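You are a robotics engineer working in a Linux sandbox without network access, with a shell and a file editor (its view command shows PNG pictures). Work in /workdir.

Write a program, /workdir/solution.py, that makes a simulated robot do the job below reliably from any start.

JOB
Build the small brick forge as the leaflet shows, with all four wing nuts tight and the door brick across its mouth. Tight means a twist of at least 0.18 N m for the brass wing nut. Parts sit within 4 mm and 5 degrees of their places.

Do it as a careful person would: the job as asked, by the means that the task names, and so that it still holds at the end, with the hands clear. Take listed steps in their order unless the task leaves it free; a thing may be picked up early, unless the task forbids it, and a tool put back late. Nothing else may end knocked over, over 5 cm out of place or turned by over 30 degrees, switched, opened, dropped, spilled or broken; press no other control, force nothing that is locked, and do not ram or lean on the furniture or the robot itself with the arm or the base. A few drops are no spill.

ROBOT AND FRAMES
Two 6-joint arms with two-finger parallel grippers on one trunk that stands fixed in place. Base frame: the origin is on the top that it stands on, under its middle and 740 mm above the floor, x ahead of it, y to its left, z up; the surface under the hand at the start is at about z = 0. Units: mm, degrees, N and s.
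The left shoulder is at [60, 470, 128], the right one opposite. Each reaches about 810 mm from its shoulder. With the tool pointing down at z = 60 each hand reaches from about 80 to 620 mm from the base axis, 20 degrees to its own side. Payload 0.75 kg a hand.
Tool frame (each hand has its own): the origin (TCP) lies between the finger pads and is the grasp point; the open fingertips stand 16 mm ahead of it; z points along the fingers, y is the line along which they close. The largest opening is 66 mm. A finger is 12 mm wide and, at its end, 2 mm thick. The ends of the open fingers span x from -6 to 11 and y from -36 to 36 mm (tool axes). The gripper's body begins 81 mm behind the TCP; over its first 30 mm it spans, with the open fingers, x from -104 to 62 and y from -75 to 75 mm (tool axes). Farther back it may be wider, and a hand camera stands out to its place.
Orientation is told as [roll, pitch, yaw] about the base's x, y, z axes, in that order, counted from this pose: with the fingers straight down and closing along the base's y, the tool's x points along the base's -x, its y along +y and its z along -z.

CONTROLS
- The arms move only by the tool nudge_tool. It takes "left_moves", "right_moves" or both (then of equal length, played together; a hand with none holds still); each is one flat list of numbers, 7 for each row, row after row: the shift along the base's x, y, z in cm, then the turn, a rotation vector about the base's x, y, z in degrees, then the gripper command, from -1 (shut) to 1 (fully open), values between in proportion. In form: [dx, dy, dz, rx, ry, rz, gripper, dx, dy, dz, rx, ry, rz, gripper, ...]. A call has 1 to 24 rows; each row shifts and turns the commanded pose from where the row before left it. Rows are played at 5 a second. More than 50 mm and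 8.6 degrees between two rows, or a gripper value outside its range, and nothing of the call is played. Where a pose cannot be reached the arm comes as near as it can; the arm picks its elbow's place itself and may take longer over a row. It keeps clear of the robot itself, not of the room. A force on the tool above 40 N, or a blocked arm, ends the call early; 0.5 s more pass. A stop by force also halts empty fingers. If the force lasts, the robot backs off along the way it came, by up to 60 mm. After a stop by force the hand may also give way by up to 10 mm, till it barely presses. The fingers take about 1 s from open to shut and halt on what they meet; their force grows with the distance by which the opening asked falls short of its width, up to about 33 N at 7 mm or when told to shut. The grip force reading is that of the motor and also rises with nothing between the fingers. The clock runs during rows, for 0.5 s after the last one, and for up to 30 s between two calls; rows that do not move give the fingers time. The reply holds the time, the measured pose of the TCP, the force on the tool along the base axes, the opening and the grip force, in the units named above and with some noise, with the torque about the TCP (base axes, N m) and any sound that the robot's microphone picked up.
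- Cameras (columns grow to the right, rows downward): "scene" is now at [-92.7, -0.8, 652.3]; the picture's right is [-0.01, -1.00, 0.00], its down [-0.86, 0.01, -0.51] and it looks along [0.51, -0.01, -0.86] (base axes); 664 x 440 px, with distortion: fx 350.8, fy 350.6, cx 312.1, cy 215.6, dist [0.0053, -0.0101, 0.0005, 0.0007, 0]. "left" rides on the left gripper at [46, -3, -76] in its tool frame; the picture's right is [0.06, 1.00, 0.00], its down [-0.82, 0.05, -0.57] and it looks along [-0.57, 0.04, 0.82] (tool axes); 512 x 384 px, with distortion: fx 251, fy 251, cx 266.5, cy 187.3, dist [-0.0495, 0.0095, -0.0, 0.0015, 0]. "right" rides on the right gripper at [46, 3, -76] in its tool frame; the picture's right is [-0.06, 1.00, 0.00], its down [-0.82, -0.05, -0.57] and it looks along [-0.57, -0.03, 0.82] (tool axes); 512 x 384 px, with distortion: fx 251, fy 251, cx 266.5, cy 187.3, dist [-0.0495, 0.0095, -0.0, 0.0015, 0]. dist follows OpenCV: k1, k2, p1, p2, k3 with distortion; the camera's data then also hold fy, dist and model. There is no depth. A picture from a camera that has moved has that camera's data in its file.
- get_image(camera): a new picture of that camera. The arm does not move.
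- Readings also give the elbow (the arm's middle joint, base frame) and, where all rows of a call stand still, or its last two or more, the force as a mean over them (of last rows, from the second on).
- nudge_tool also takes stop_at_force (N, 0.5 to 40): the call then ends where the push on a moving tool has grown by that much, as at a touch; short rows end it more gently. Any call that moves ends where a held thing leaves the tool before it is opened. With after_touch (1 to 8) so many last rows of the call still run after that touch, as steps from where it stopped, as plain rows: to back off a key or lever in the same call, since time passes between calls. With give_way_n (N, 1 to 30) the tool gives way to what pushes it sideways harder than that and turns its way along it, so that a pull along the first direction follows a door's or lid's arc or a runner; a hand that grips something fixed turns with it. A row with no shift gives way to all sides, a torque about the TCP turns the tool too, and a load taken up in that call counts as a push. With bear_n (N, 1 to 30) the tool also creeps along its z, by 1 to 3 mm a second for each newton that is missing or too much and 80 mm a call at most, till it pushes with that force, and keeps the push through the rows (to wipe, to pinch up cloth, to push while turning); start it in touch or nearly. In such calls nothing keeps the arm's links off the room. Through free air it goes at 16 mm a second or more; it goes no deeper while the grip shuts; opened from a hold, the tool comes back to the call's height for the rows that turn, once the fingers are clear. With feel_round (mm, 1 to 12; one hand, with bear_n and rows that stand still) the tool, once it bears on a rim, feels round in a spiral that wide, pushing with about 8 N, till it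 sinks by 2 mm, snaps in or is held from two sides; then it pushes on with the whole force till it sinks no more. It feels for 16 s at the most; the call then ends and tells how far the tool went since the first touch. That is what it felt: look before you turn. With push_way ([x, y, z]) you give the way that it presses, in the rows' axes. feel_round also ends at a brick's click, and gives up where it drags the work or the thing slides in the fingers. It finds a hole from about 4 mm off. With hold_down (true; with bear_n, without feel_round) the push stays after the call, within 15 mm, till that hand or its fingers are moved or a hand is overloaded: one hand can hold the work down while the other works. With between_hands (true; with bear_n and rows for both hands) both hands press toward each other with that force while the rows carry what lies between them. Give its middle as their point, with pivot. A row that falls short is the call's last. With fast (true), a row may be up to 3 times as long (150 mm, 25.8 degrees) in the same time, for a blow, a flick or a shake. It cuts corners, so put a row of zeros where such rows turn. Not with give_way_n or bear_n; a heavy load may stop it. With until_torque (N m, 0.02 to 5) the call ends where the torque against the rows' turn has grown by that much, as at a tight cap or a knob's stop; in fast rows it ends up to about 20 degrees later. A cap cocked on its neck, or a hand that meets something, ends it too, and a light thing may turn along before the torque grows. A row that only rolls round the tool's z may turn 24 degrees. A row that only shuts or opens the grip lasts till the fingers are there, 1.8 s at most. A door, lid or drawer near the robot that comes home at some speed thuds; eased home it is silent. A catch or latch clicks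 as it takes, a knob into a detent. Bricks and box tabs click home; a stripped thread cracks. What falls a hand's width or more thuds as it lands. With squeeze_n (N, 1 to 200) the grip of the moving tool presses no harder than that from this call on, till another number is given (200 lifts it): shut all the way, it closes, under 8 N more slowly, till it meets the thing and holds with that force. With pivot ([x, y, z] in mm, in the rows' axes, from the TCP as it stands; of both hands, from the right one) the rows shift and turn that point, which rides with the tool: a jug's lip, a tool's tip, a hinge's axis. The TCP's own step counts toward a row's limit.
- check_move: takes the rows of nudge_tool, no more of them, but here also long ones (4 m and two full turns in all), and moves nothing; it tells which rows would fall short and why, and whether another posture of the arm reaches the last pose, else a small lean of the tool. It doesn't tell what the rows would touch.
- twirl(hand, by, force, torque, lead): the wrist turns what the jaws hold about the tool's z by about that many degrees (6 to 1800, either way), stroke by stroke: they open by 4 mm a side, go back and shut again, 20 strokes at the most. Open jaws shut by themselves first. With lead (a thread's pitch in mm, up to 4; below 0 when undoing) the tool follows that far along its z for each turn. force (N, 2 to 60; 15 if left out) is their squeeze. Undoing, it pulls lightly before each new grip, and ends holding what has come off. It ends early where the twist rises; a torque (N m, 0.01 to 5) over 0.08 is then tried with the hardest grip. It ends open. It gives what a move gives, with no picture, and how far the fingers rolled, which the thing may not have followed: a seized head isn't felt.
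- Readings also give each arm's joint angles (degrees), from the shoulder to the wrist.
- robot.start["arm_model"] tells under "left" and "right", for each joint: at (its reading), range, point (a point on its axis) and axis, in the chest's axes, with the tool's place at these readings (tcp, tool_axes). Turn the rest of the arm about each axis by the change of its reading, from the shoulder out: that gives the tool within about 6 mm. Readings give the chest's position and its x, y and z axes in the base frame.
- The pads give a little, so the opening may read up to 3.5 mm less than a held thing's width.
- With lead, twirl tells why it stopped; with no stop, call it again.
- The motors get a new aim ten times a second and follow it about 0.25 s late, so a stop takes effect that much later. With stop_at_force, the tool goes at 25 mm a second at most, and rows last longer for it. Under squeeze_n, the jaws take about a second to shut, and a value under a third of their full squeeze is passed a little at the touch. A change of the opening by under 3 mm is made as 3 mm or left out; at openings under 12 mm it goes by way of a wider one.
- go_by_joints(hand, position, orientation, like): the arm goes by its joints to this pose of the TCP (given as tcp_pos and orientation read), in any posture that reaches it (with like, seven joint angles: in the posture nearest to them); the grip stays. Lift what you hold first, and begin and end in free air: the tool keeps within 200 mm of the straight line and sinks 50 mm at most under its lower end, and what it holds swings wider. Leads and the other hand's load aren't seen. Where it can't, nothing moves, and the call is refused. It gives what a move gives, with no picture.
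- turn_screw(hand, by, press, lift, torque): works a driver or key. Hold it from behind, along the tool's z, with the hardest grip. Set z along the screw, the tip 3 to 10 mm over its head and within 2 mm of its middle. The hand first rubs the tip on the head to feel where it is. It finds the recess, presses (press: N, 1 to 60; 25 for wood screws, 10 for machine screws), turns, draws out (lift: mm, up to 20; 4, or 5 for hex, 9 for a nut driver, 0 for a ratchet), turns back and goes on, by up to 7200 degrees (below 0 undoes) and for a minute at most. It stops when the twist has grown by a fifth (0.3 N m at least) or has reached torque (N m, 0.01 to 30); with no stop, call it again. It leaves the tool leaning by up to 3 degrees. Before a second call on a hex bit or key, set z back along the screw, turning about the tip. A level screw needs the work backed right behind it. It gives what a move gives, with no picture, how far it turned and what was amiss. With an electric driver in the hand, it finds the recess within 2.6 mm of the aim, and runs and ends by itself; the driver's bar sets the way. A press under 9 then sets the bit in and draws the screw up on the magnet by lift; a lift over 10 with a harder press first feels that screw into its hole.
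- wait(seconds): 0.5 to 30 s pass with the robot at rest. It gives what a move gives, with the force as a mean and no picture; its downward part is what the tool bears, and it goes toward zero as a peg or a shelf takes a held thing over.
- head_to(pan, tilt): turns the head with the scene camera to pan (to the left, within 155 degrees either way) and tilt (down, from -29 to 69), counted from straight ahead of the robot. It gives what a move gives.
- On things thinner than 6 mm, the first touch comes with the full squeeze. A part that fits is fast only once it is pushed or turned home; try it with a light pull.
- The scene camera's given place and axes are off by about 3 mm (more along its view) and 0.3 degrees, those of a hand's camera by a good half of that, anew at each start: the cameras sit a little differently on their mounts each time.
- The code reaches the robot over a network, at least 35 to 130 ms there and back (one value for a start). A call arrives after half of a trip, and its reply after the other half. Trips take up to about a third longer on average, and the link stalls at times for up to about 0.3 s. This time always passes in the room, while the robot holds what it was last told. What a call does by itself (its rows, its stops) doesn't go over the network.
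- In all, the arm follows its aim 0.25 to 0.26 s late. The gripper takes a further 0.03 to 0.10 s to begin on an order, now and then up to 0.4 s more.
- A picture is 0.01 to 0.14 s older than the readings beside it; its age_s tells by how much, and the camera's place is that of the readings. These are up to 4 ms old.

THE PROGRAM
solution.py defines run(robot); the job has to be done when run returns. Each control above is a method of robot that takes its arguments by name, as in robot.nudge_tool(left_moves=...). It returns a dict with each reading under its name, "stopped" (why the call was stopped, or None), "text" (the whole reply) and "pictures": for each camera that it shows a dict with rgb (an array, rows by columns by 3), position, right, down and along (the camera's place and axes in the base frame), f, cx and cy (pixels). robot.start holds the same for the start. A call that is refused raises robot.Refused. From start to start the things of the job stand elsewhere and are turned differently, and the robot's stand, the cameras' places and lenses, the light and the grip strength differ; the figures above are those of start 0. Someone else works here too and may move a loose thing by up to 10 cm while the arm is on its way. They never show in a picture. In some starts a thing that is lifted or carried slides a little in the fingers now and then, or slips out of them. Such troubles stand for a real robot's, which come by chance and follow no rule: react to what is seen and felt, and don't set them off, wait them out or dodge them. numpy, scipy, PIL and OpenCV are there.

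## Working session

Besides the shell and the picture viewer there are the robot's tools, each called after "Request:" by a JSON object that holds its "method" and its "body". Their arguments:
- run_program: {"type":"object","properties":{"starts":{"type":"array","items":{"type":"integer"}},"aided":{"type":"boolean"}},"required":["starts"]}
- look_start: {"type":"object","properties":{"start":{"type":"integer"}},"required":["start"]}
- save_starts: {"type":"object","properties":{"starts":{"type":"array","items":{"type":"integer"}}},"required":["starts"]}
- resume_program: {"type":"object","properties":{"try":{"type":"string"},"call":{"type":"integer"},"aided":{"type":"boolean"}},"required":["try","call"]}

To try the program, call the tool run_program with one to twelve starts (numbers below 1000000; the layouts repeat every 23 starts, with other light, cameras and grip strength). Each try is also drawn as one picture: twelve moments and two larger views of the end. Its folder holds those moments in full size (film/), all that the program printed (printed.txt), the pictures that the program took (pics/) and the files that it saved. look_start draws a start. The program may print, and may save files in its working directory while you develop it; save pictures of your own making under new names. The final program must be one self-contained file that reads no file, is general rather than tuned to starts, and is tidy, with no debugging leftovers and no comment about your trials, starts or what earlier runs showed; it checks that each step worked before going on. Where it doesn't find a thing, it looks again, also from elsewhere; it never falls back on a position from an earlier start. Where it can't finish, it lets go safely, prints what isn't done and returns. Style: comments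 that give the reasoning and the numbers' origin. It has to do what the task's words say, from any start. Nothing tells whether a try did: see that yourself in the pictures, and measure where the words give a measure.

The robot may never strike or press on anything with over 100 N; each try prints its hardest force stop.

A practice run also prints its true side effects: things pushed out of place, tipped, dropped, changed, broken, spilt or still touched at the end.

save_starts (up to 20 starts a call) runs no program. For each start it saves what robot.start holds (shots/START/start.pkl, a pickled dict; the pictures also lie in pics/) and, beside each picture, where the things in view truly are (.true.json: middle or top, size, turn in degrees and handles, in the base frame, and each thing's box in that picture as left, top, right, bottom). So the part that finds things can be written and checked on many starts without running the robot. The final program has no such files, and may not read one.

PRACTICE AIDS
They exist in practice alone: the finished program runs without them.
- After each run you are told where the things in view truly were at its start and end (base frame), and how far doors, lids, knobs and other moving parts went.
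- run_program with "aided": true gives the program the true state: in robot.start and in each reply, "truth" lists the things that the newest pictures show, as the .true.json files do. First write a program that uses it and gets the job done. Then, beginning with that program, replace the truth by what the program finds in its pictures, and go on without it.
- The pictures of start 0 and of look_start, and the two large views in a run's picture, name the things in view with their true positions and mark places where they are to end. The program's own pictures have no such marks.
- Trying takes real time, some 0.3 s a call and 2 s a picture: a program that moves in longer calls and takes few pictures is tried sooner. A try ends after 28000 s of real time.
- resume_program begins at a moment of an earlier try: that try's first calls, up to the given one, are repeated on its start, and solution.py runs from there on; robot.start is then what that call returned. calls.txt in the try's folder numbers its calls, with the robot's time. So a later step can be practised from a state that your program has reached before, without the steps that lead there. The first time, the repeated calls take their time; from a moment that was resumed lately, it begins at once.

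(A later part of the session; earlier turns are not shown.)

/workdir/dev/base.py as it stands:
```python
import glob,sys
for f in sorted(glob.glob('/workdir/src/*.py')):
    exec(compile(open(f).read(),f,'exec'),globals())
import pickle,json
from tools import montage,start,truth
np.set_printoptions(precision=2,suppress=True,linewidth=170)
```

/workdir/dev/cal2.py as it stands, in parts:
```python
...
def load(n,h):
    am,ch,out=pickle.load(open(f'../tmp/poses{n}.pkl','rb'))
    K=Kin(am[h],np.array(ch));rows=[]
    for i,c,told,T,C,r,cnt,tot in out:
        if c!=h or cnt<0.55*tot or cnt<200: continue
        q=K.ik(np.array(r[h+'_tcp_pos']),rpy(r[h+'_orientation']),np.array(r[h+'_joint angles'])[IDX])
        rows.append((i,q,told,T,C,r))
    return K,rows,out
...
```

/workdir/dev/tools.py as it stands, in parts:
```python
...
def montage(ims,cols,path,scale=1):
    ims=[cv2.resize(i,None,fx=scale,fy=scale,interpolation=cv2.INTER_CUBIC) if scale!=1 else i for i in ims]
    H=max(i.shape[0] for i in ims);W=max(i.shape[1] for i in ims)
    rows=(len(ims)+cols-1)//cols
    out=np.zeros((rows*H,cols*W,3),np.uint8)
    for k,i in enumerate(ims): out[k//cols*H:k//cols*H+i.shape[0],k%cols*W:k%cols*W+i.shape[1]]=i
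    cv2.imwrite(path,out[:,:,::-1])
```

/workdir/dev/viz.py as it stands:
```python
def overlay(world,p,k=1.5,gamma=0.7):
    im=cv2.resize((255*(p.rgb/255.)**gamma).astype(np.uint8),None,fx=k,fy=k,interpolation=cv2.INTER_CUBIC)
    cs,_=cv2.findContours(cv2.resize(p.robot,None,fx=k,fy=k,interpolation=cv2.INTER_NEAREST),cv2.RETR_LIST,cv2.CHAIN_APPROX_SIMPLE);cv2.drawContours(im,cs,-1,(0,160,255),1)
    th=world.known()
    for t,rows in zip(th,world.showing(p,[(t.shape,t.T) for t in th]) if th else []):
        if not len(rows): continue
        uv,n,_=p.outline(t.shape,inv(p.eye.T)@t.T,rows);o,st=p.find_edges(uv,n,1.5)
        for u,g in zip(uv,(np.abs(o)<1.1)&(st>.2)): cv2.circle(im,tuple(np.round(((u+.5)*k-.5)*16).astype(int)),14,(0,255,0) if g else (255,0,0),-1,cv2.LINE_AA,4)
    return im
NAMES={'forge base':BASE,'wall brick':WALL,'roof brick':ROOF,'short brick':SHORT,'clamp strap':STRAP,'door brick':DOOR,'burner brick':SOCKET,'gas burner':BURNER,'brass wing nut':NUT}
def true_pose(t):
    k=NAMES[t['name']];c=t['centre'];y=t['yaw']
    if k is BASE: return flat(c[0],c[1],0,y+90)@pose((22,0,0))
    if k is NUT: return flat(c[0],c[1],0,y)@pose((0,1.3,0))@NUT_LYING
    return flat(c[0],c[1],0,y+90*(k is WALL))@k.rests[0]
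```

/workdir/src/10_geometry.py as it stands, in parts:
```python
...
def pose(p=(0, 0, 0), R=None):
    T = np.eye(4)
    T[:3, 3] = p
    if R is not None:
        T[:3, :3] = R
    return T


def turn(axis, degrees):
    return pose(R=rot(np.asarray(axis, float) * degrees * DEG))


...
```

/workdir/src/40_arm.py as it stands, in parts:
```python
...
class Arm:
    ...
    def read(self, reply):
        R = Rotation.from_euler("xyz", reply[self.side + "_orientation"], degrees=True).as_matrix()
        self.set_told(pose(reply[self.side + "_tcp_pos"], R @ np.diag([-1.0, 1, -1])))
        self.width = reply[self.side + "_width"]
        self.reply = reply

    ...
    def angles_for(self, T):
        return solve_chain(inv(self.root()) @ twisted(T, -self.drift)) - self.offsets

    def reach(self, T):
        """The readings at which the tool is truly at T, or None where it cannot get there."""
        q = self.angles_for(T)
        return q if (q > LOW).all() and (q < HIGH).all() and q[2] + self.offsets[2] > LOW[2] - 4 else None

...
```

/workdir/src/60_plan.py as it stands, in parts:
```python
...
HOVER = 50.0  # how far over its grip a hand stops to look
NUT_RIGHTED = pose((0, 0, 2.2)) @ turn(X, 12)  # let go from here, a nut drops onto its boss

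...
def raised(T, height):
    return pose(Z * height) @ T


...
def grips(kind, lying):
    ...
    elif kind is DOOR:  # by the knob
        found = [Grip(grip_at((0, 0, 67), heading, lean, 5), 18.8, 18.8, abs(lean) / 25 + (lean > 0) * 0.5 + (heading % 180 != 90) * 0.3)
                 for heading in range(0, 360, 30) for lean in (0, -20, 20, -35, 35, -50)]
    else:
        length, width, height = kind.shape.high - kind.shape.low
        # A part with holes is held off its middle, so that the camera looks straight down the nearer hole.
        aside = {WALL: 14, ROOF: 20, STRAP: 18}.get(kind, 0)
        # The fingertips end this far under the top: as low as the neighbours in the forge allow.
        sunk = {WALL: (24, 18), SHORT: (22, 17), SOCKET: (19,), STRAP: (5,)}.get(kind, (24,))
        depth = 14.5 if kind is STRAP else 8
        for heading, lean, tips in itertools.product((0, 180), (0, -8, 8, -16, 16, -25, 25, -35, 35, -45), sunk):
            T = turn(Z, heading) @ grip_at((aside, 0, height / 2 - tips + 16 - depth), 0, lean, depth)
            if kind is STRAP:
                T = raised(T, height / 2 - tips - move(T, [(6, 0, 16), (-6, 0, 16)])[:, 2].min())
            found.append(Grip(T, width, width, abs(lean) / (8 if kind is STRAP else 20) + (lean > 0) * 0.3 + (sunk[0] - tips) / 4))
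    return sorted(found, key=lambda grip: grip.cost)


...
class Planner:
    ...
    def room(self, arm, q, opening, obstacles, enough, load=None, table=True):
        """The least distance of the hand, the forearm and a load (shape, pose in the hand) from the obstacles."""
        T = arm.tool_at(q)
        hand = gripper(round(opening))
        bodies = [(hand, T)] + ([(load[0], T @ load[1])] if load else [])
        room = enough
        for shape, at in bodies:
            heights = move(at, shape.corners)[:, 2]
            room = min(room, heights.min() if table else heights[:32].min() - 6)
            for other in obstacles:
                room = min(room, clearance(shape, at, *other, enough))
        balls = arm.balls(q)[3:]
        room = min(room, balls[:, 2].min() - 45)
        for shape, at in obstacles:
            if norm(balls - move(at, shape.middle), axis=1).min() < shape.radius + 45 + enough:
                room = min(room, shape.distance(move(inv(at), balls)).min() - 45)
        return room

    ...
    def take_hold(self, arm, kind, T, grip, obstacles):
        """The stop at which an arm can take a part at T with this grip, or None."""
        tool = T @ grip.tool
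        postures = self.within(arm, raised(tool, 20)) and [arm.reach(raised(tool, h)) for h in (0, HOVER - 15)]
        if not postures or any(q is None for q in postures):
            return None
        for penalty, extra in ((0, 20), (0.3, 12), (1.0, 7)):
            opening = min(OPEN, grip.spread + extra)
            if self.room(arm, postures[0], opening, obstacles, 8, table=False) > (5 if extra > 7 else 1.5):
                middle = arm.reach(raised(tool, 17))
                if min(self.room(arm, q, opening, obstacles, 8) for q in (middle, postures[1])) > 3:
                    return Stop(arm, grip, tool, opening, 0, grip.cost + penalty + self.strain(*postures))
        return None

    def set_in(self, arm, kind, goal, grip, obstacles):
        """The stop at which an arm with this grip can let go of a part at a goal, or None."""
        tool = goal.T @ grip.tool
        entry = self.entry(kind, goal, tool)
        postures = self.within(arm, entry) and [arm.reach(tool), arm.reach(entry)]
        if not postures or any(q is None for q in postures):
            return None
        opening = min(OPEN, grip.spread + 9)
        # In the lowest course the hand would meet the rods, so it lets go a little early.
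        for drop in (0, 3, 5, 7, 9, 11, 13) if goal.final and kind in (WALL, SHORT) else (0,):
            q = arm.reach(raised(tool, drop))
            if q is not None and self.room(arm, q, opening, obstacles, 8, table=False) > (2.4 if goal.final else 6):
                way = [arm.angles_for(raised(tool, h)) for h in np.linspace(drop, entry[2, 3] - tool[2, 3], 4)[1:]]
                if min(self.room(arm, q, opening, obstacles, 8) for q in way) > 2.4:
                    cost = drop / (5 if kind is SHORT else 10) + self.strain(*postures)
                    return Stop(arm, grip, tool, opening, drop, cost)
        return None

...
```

View /workdir/start0/pics/000_scene.png

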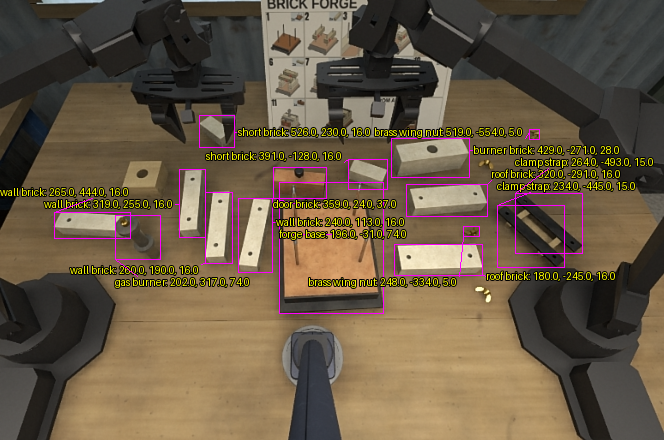

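```bash
cd /workdir; ls -la tmp pics runs/004_start0 runs/004_start0/pics runs/005_start0/pics | head -120; cat shots/0/pics/000_scene.true.json | python3 -c "
import json,sys
d=json.load(sys.stdin)
for k,v in d.items():
    if k!='things': print(k,v)
for t in d['things'][:30]: print(t)" | cut -c1-260
```

```text
pics:
total 8
drwxr-xr-x 2 agent agent 4096 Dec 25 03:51 .
drwxr-xr-x 9 agent agent 4096 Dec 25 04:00 ..

runs/004_start0:
total 1072
drwxr-xr-x  4 agent agent    4096 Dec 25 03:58 .
drwxr-xr-x 12 agent agent    4096 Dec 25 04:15 ..
-rw-r--r--  1 agent agent     434 Jan  1  1970 calls.txt
drwxr-xr-x  2 agent agent    4096 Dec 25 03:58 film
-rw-r--r--  1 agent agent 1057060 Jan  1  1970 film.png
drwxr-xr-x  2 agent agent    4096 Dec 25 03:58 pics
-rw-r--r--  1 agent agent   10628 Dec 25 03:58 printed.txt
-rw-r--r--  1 agent agent    1230 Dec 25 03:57 solution.py

runs/004_start0/pics:
total 4192
drwxr-xr-x 2 agent agent   4096 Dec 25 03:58 .
drwxr-xr-x 4 agent agent   4096 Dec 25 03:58 ..
-rw-r--r-- 1 agent agent    271 Jan  1  1970 000_left.json
-rw-r--r-- 1 agent agent 302124 Jan  1  1970 000_left.png
-rw-r--r-- 1 agent agent    270 Jan  1  1970 000_right.json
-rw-r--r-- 1 agent agent 320526 Jan  1  1970 000_right.png
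-rw-r--r-- 1 agent agent    271 Jan  1  1970 000_scene.json
-rw-r--r-- 1 agent agent 373687 Jan  1  1970 000_scene.png
-rw-r--r-- 1 agent agent    270 Jan  1  1970 005_scene.json
-rw-r--r-- 1 agent agent 366318 Jan  1  1970 005_scene.png
-rw-r--r-- 1 agent agent    272 Jan  1  1970 007_right.json
-rw-r--r-- 1 agent agent 314760 Jan  1  1970 007_right.png
-rw-r--r-- 1 agent agent    273 Jan  1  1970 009_right.json
-rw-r--r-- 1 agent agent 313667 Jan  1  1970 009_right.png
-rw-r--r-- 1 agent agent    272 Jan  1  1970 012_right.json
-rw-r--r-- 1 agent agent 314222 Jan  1  1970 012_right.png
-rw-r--r-- 1 agent agent    272 Jan  1  1970 014_right.json
-rw-r--r-- 1 agent agent 315688 Jan  1  1970 014_right.png
-rw-r--r-- 1 agent agent    272 Jan  1  1970 016_right.json
-rw-r--r-- 1 agent agent 319812 Jan  1  1970 016_right.png
-rw-r--r-- 1 agent agent    270 Jan  1  1970 018_right.json
-rw-r--r-- 1 agent agent 316747 Jan  1  1970 018_right.png
-rw-r--r-- 1 agent agent    272 Jan  1  1970 021_right.json
-rw-r--r-- 1 agent agent 313918 Jan  1  1970 021_right.png
-rw-r--r-- 1 agent agent    271 Jan  1  1970 023_right.json
-rw-r--r-- 1 agent agent 318008 Jan  1  1970 023_right.png
-rw-r--r-- 1 agent agent    273 Jan  1  1970 025_right.json
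-rw-r--r-- 1 agent agent 312458 Jan  1  1970 025_right.png

runs/005_start0/pics:
total 12476
drwxr-xr-x 2 agent agent   4096 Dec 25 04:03 .
drwxr-xr-x 4 agent agent   4096 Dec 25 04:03 ..
-rw-r--r-- 1 agent agent    271 Jan  1  1970 000_left.json
-rw-r--r-- 1 agent agent 302124 Jan  1  1970 000_left.png
-rw-r--r-- 1 agent agent    270 Jan  1  1970 000_right.json
-rw-r--r-- 1 agent agent 320526 Jan  1  1970 000_right.png
-rw-r--r-- 1 agent agent    271 Jan  1  1970 000_scene.json
-rw-r--r-- 1 agent agent 373687 Jan  1  1970 000_scene.png
-rw-r--r-- 1 agent agent    272 Jan  1  1970 005_right.json
-rw-r--r-- 1 agent agent 320746 Jan  1  1970 005_right.png
-rw-r--r-- 1 agent agent    272 Jan  1  1970 007_right.json
-rw-r--r-- 1 agent agent 323941 Jan  1  1970 007_right.png
-rw-r--r-- 1 agent agent    271 Jan  1  1970 009_right.json
-rw-r--r-- 1 agent agent 324199 Jan  1  1970 009_right.png
-rw-r--r-- 1 agent agent    272 Jan  1  1970 011_right.json
-rw-r--r-- 1 agent agent 321200 Jan  1  1970 011_right.png
-rw-r--r-- 1 agent agent    272 Jan  1  1970 014_right.json
-rw-r--r-- 1 agent agent 319846 Jan  1  1970 014_right.png
-rw-r--r-- 1 agent agent    272 Jan  1  1970 016_right.json
-rw-r--r-- 1 agent agent 319354 Jan  1  1970 016_right.png
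-rw-r--r-- 1 agent agent    272 Jan  1  1970 018_right.json
-rw-r--r-- 1 agent agent 314501 Jan  1  1970 018_right.png
-rw-r--r-- 1 agent agent    273 Jan  1  1970 020_right.json
-rw-r--r-- 1 agent agent 311231 Jan  1  1970 020_right.png
-rw-r--r-- 1 agent agent    273 Jan  1  1970 024_right.json
-rw-r--r-- 1 agent agent 306842 Jan  1  1970 024_right.png
-rw-r--r-- 1 agent agent    272 Jan  1  1970 026_right.json
-rw-r--r-- 1 agent agent 305046 Jan  1  1970 026_right.png
-rw-r--r-- 1 agent agent    272 Jan  1  1970 029_right.json
-rw-r--r-- 1 agent agent 311072 Jan  1  1970 029_right.png
-rw-r--r-- 1 agent agent    272 Jan  1  1970 031_right.json
-rw-r--r-- 1 agent agent 306847 Jan  1  1970 031_right.png
-rw-r--r-- 1 agent agent    271 Jan  1  1970 033_right.json
-rw-r--r-- 1 agent agent 310288 Jan  1  1970 033_right.png
-rw-r--r-- 1 agent agent    274 Jan  1  1970 037_right.json
-rw-r--r-- 1 agent agent 298298 Jan  1  1970 037_right.png
-rw-r--r-- 1 agent agent    273 Jan  1  1970 040_right.json
-rw-r--r-- 1 agent agent 292050 Jan  1  1970 040_right.png
-rw-r--r-- 1 agent agent    272 Jan  1  1970 042_right.json
-rw-r--r-- 1 agent agent 291986 Jan  1  1970 042_right.png
-rw-r--r-- 1 agent agent    271 Jan  1  1970 044_right.json
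-rw-r--r-- 1 agent agent 295921 Jan  1  1970 044_right.png
-rw-r--r-- 1 agent agent    272 Jan  1  1970 047_right.json
-rw-r--r-- 1 agent agent 296216 Jan  1  1970 047_right.png
-rw-r--r-- 1 agent agent    272 Jan  1  1970 049_right.json
-rw-r--r-- 1 agent agent 296755 Jan  1  1970 049_right.png
-rw-r--r-- 1 agent agent    274 Jan  1  1970 052_right.json
-rw-r--r-- 1 agent agent 291412 Jan  1  1970 052_right.png
-rw-r--r-- 1 agent agent    273 Jan  1  1970 054_right.json
-rw-r--r-- 1 agent agent 303281 Jan  1  1970 054_right.png
-rw-r--r-- 1 agent agent    274 Jan  1  1970 056_right.json
-rw-r--r-- 1 agent agent 309824 Jan  1  1970 056_right.png
-rw-r--r-- 1 agent agent    270 Jan  1  1970 061_left.json
-rw-r--r-- 1 agent agent 287521 Jan  1  1970 061_left.png
-rw-r--r-- 1 agent agent    273 Jan  1  1970 064_left.json
-rw-r--r-- 1 agent agent 286295 Jan  1  1970 064_left.png
-rw-r--r-- 1 agent agent    269 Jan  1  1970 066_left.json
-rw-r--r-- 1 agent agent 298626 Jan  1  1970 066_left.png
-rw-r--r-- 1 agent agent    271 Jan  1  1970 069_left.json
-rw-r--r-- 1 agent agent 306342 Jan  1  1970 069_left.png
-rw-r--r-- 1 agent agent    270 Jan  1  1970 071_left.json
-rw-r--r-- 1 agent agent 308287 Jan  1  1970 071_left.png
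-rw-r--r-- 1 agent agent    270 Jan  1  1970 074_left.json
-rw-r--r-- 1 agent agent 297016 Jan  1  1970 074_left.png
-rw-r--r-- 1 agent agent    274 Jan  1  1970 076_left.json
-rw-r--r-- 1 agent agent 291104 Jan  1  1970 076_left.png
-rw-r--r-- 1 agent agent    274 Jan  1  1970 079_left.json
-rw-r--r-- 1 agent agent 298966 Jan  1  1970 079_left.png
-rw-r--r-- 1 agent agent    270 Jan  1  1970 081_left.json
-rw-r--r-- 1 agent agent 302208 Jan  1  1970 081_left.png
-rw-r--r-- 1 agent agent    270 Jan  1  1970 085_left.json
time_s 0.0
{'name': 'forge base', 'centre': [196.0, -31.0, 74.0], 'size': [190.0, 227.0, 148.0], 'yaw': -88.0, 'tilt': 0, 'foot_top_z': [0.0, 148.0], 'box': [279, 182, 383, 313]}
{'name': 'wall brick', 'centre': [240.0, 113.0, 16.0], 'size': [36.0, 152.0, 32.0], 'yaw': -97.0, 'tilt': 0, 'foot_top_z': [0.0, 32.0], 'box': [238, 198, 272, 272]}
{'name': 'wall brick', 'centre': [260.0, 190.0, 16.0], 'size': [36.0, 152.0, 32.0], 'yaw': -88.0, 'tilt': 0, 'foot_top_z': [0.0, 32.0], 'box': [205, 192, 232, 263]}
{'name': 'wall brick', 'centre': [319.0, 255.0, 16.0], 'size': [36.0, 152.0, 32.0], 'yaw': -85.0, 'tilt': 0, 'foot_top_z': [0.0, 32.0], 'box': [179, 169, 205, 237]}
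{'name': 'wall brick', 'centre': [265.0, 444.0, 16.0], 'size': [36.0, 152.0, 32.0], 'yaw': -4.0, 'tilt': 0, 'foot_top_z': [0.0, 32.0], 'box': [54, 212, 130, 238]}
{'name': 'short brick', 'centre': [526.0, 230.0, 16.0], 'size': [78.0, 36.0, 32.0], 'yaw': -132.0, 'tilt': 0, 'foot_top_z': [0.0, 32.0], 'box': [199, 115, 234, 147]}
{'name': 'roof brick', 'centre': [180.0, -245.0, 16.0], 'size': [154.0, 50.0, 32.0], 'yaw': -89.0, 'tilt': 0, 'foot_top_z': [0.0, 32.0], 'box': [394, 244, 482, 275]}
{'name': 'clamp strap', 'centre': [234.0, -445.0, 15.0], 'size': [150.0, 25.0, 5.0], 'yaw': 32.0, 'tilt': 0, 'foot_top_z': [12.0, 17.0], 'box': [497, 205, 564, 267]}
{'name': 'short brick', 'centre': [391.0, -128.0, 16.0], 'size': [78.0, 36.0, 32.0], 'yaw': 66.0, 'tilt': 0, 'foot_top_z': [0.0, 32.0], 'box': [348, 159, 387, 189]}
{'name': 'roof brick', 'centre': [320.0, -291.0, 16.0], 'size': [154.0, 50.0, 32.0], 'yaw': -85.0, 'tilt': 0, 'foot_top_z': [0.0, 32.0], 'box': [406, 184, 487, 216]}
{'name': 'clamp strap', 'centre': [264.0, -493.0, 15.0], 'size': [150.0, 25.0, 5.0], 'yaw': 32.0, 'tilt': 0, 'foot_top_z': [12.0, 17.0], 'box': [515, 193, 582, 253]}
{'name': 'burner brick', 'centre': [429.0, -271.0, 28.0], 'size': [154.0, 48.0, 56.0], 'yaw': -82.0, 'tilt': 0, 'foot_top_z': [0.0, 56.0], 'box': [391, 138, 469, 177]}
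{'name': 'gas burner', 'centre': [202.0, 317.0, 74.0], 'size': [38.0, 38.0, 147.0], 'yaw': -74.0, 'tilt': 0, 'foot_top_z': [0.0, 147.0], 'box': [115, 215, 160, 259]}
{'name': 'door brick', 'centre': [359.0, 24.0, 37.0], 'size': [110.0, 32.0, 73.0], 'yaw': -97.0, 'tilt': 0, 'foot_top_z': [0.0, 73.0], 'box': [273, 167, 326, 198]}
{'name': 'brass wing nut', 'centre': [248.0, -334.0, 5.0], 'size': [33.0, 14.0, 18.0], 'yaw': 109.0, 'tilt': 112, 'foot_top_z': [-5.0, 15.0], 'box': [463, 226, 479, 236]}
{'name': 'brass wing nut', 'centre': [519.0, -554.0, 5.0], 'size': [33.0, 14.0, 18.0], 'yaw': 168.0, 'tilt': 112, 'foot_top_z': [-5.0, 15.0], 'box': [529, 129, 539, 139]}
```

```bash
cd /workdir; ls -t tmp | head -40; cd dev; python3 - <<'E'
import cv2,numpy as np
from tools import montage
ims=[cv2.imread(f'/workdir/runs/004_start0/pics/{n}_right.png')[:,:,::-1] for n in ('012','016','021','025')]
montage(ims,2,'../tmp/a.png',1.5)
ims=[cv2.imread(f'/workdir/runs/005_start0/pics/{n}_right.png')[:,:,::-1] for n in ('031','033','037','040','042','044')]
montage(ims,3,'../tmp/b.png',1)
E
```

```text
o1.txt
a.png
fingers.pkl
v4.pkl
b.png
poses23.pkl
poses6.pkl
poses3.pkl
poses.pkl
c.png
m1.png
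m0.png
m.png
s2.png
s0.png
```

View /workdir/tmp/a.png

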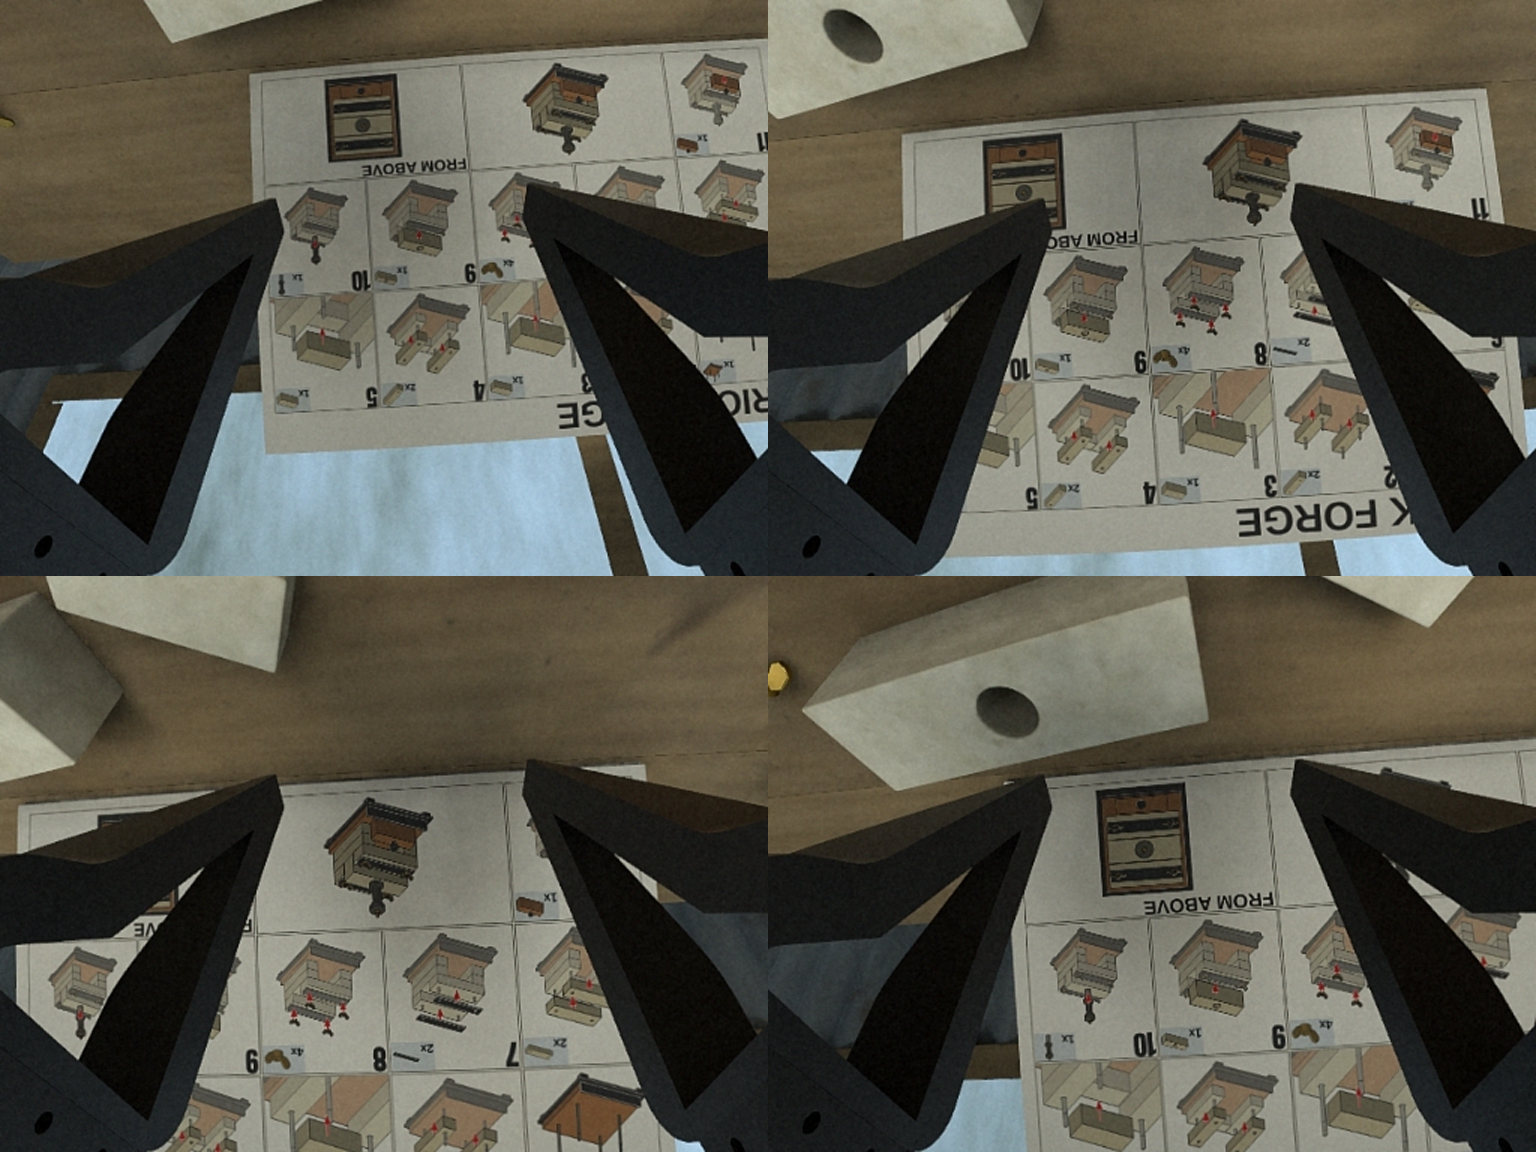

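View /workdir/tmp/b.png

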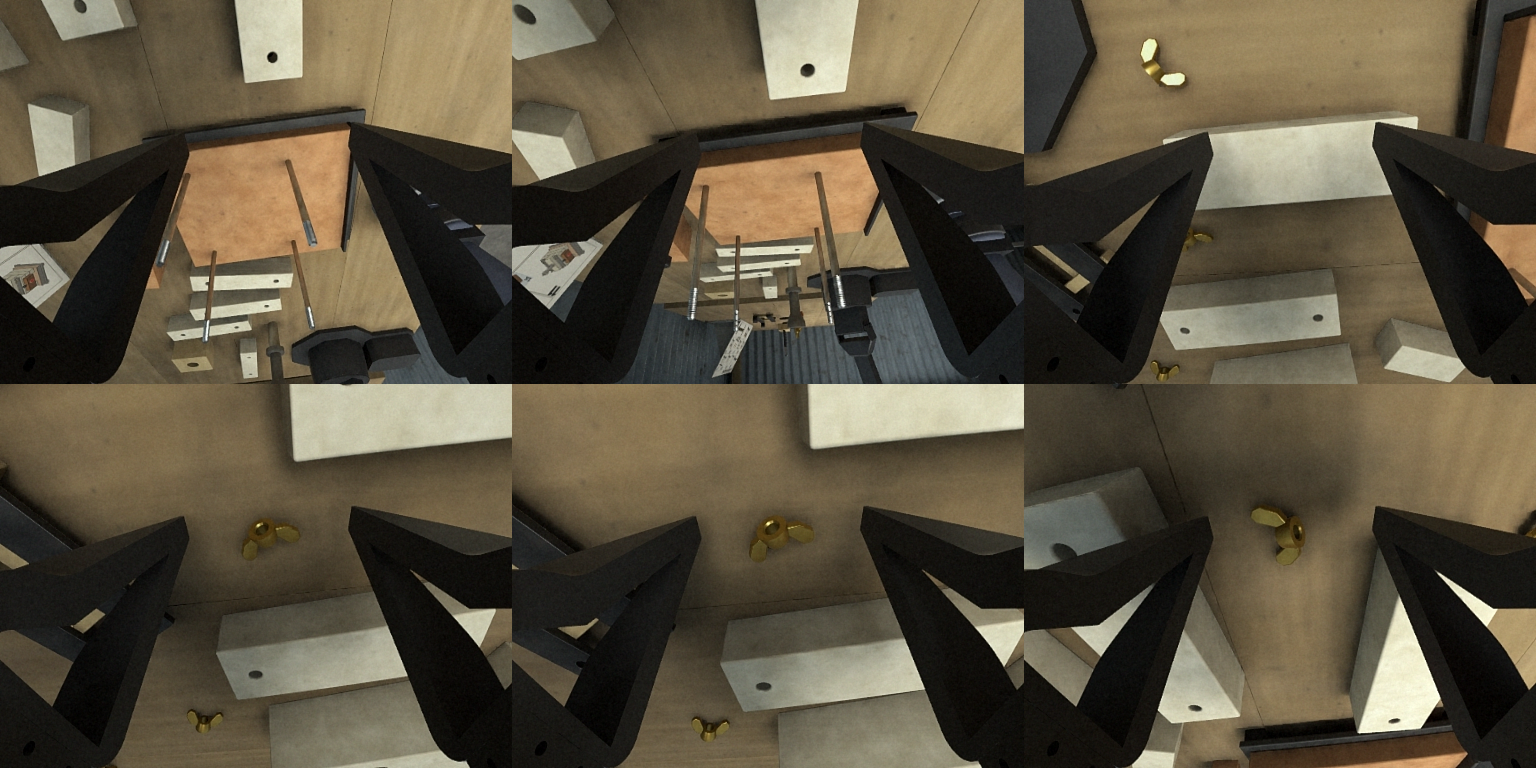

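```bash
cd /workdir/dev; ls ../runs/005_start0/pics/*.png | xargs -n1 basename | tr '\n' ' '; python3 - <<'E'
import cv2,numpy as np
from tools import montage
ims=[cv2.imread(f'/workdir/runs/005_start0/pics/{n}_right.png')[:,:,::-1] for n in ('047','049','052','054')]
ims=[(255*(i/255.)**0.7).astype(np.uint8) for i in ims]
montage(ims,2,'../tmp/a.png',1.3)
E
```

```text
000_left.png 000_right.png 000_scene.png 005_right.png 007_right.png 009_right.png 011_right.png 014_right.png 016_right.png 018_right.png 020_right.png 024_right.png 026_right.png 029_right.png 031_right.png 033_right.png 037_right.png 040_right.png 042_right.png 044_right.png 047_right.png 049_right.png 052_right.png 054_right.png 056_right.png 061_left.png 064_left.png 066_left.png 069_left.png 071_left.png 074_left.png 076_left.png 079_left.png 081_left.png 085_left.png 086_scene.png 088_left.png 089_scene.png 093_left.png 094_scene.png 
```

View /workdir/tmp/a.png

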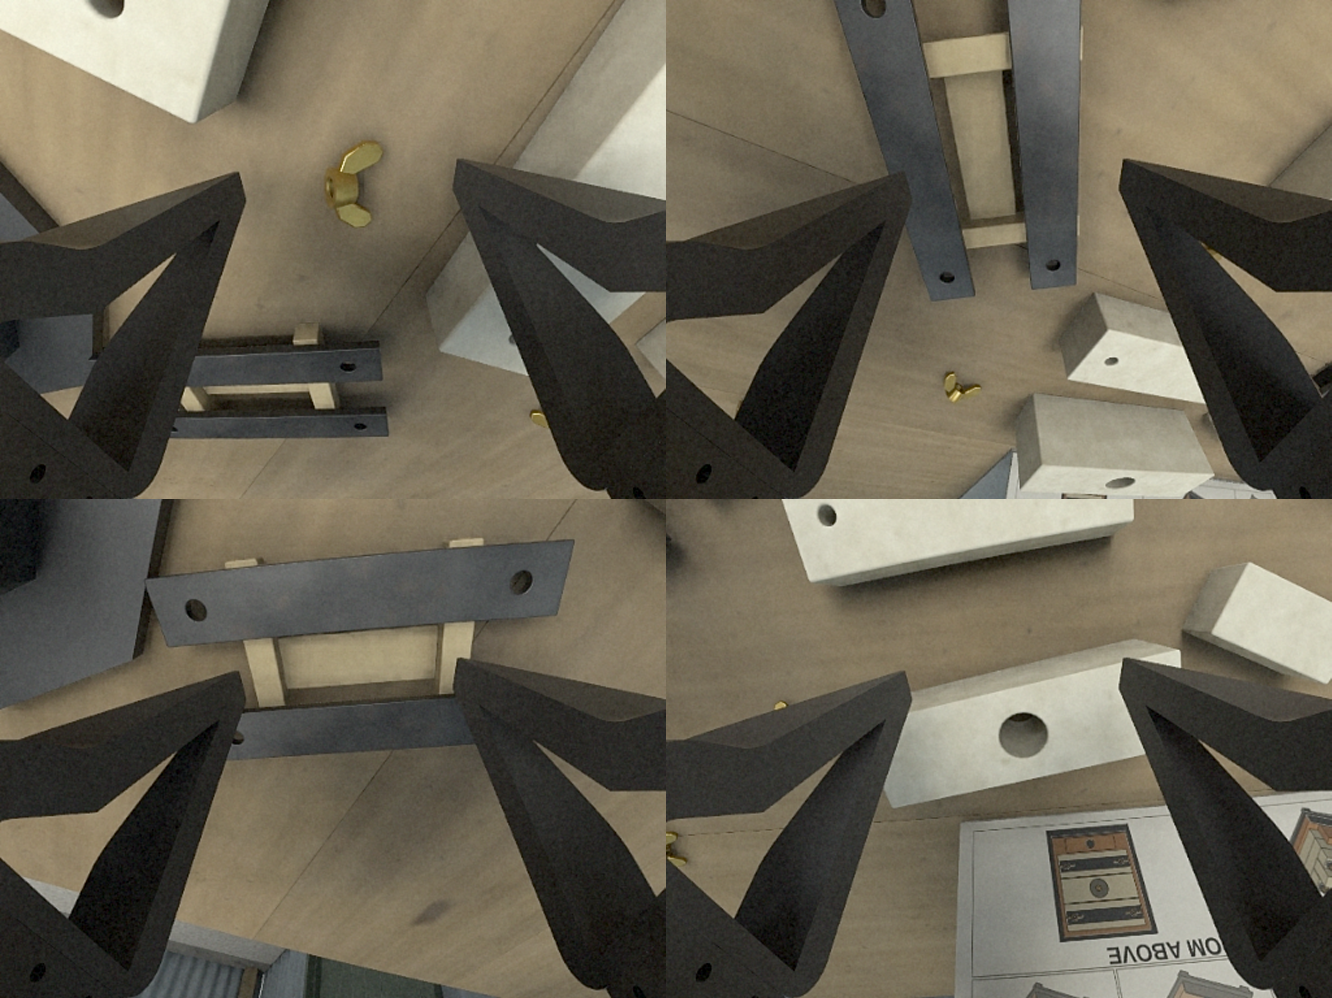

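```bash
cd /workdir; python3 - <<'E'
import re
p='src/60_plan.py';s=open(p).read()
s=s.replace('NUT_RIGHTED = pose((0, 0, 2.2)) @ turn(X, 12)','NUT_RIGHTED = pose((0, 0, 3.2)) @ turn(X, 20)')
s=s.replace('STRAP: (5,)}','STRAP: (7.5, 4.6)}').replace('depth = 14.5 if kind is STRAP else 8','depth = 13 if kind is STRAP else 8')
s=s.replace('''            room = min(room, heights.min() if table else heights[:32].min() - 6)
''','''            room = min(room, heights.min() if table or heights.min() < -0.1 else heights[:32].min() - 3)
''')
s=s.replace('middle = arm.reach(raised(tool, 17))','middle = arm.angles_for(raised(tool, 17))')
s=s.replace('''        # In the lowest course the hand would meet the rods, so it lets go a little early.
        for drop in (0, 3, 5, 7, 9, 11, 13) if goal.final and kind in (WALL, SHORT) else (0,):''','''        # Where the hand would meet the rods, or its fingertips what lies under a strap, it lets go a little early.
        for drop in (0, 3, 5, 7, 9, 11, 13) if goal.final and kind in (WALL, SHORT) else (0, 3, 5) if kind is STRAP else (0,):''')
open(p,'w').write(s)
E
cd dev; (python3 t_plan.py 0 2 & python3 t_plan.py 3 4; wait)
```

```text
3 27 wall :L25d13(4) wall :R8d7 short:FAIL wall :L0 wall :L0R0 short:L16 roof :L16 roof :R0 strap:R0d3(6)R16d3(3) strap:R0d5 wing :FAIL wing :R0(6)R38(4)R0 wing :R38(5)L0 wing :R38(4)R0 burne:R16 burne:L60 door :L35(5)L20
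0 47 wall :L16d3 wall :L0(5)R16d3 short:R8 wall :L0 wall :L0(4)R16 short:L8 roof :R0 roof :R0 strap:R0d5 strap:R0d5 wing :R0(6)R38(4)L0 wing :R38(3)R0 wing :R38(4)R0 wing :R38(4)R0 burne:R0 burne:L60 door :L0(3)L0(3)L0(3)L0(3)
2 22 wall :L0(5)R16d3 wall :L16d3 short:L8 wall :L0(4)R16 wall :L0 short:L0 roof :L0 roof :L8 strap:R8d5(3) strap:R0d3(5)L0d3 wing :R0(6)R38(4)R0 wing :R0(6)R38(4)L0 wing :FAIL wing :FAIL burne:R35 burne:L60 door :FAIL
4 50 wall :R8d13 wall :R8d7 short:R8 wall :L0R0 wall :L0R0 short:L0R0 roof :R0 roof :R0 strap:R0d5 strap:R0d5 wing :R25(7)R38(3)R0 wing :R38(3)R0 wing :R38(3)R0 wing :R38R0 burne:R0 burne:L60 door :L0(4)L0L0L0
```

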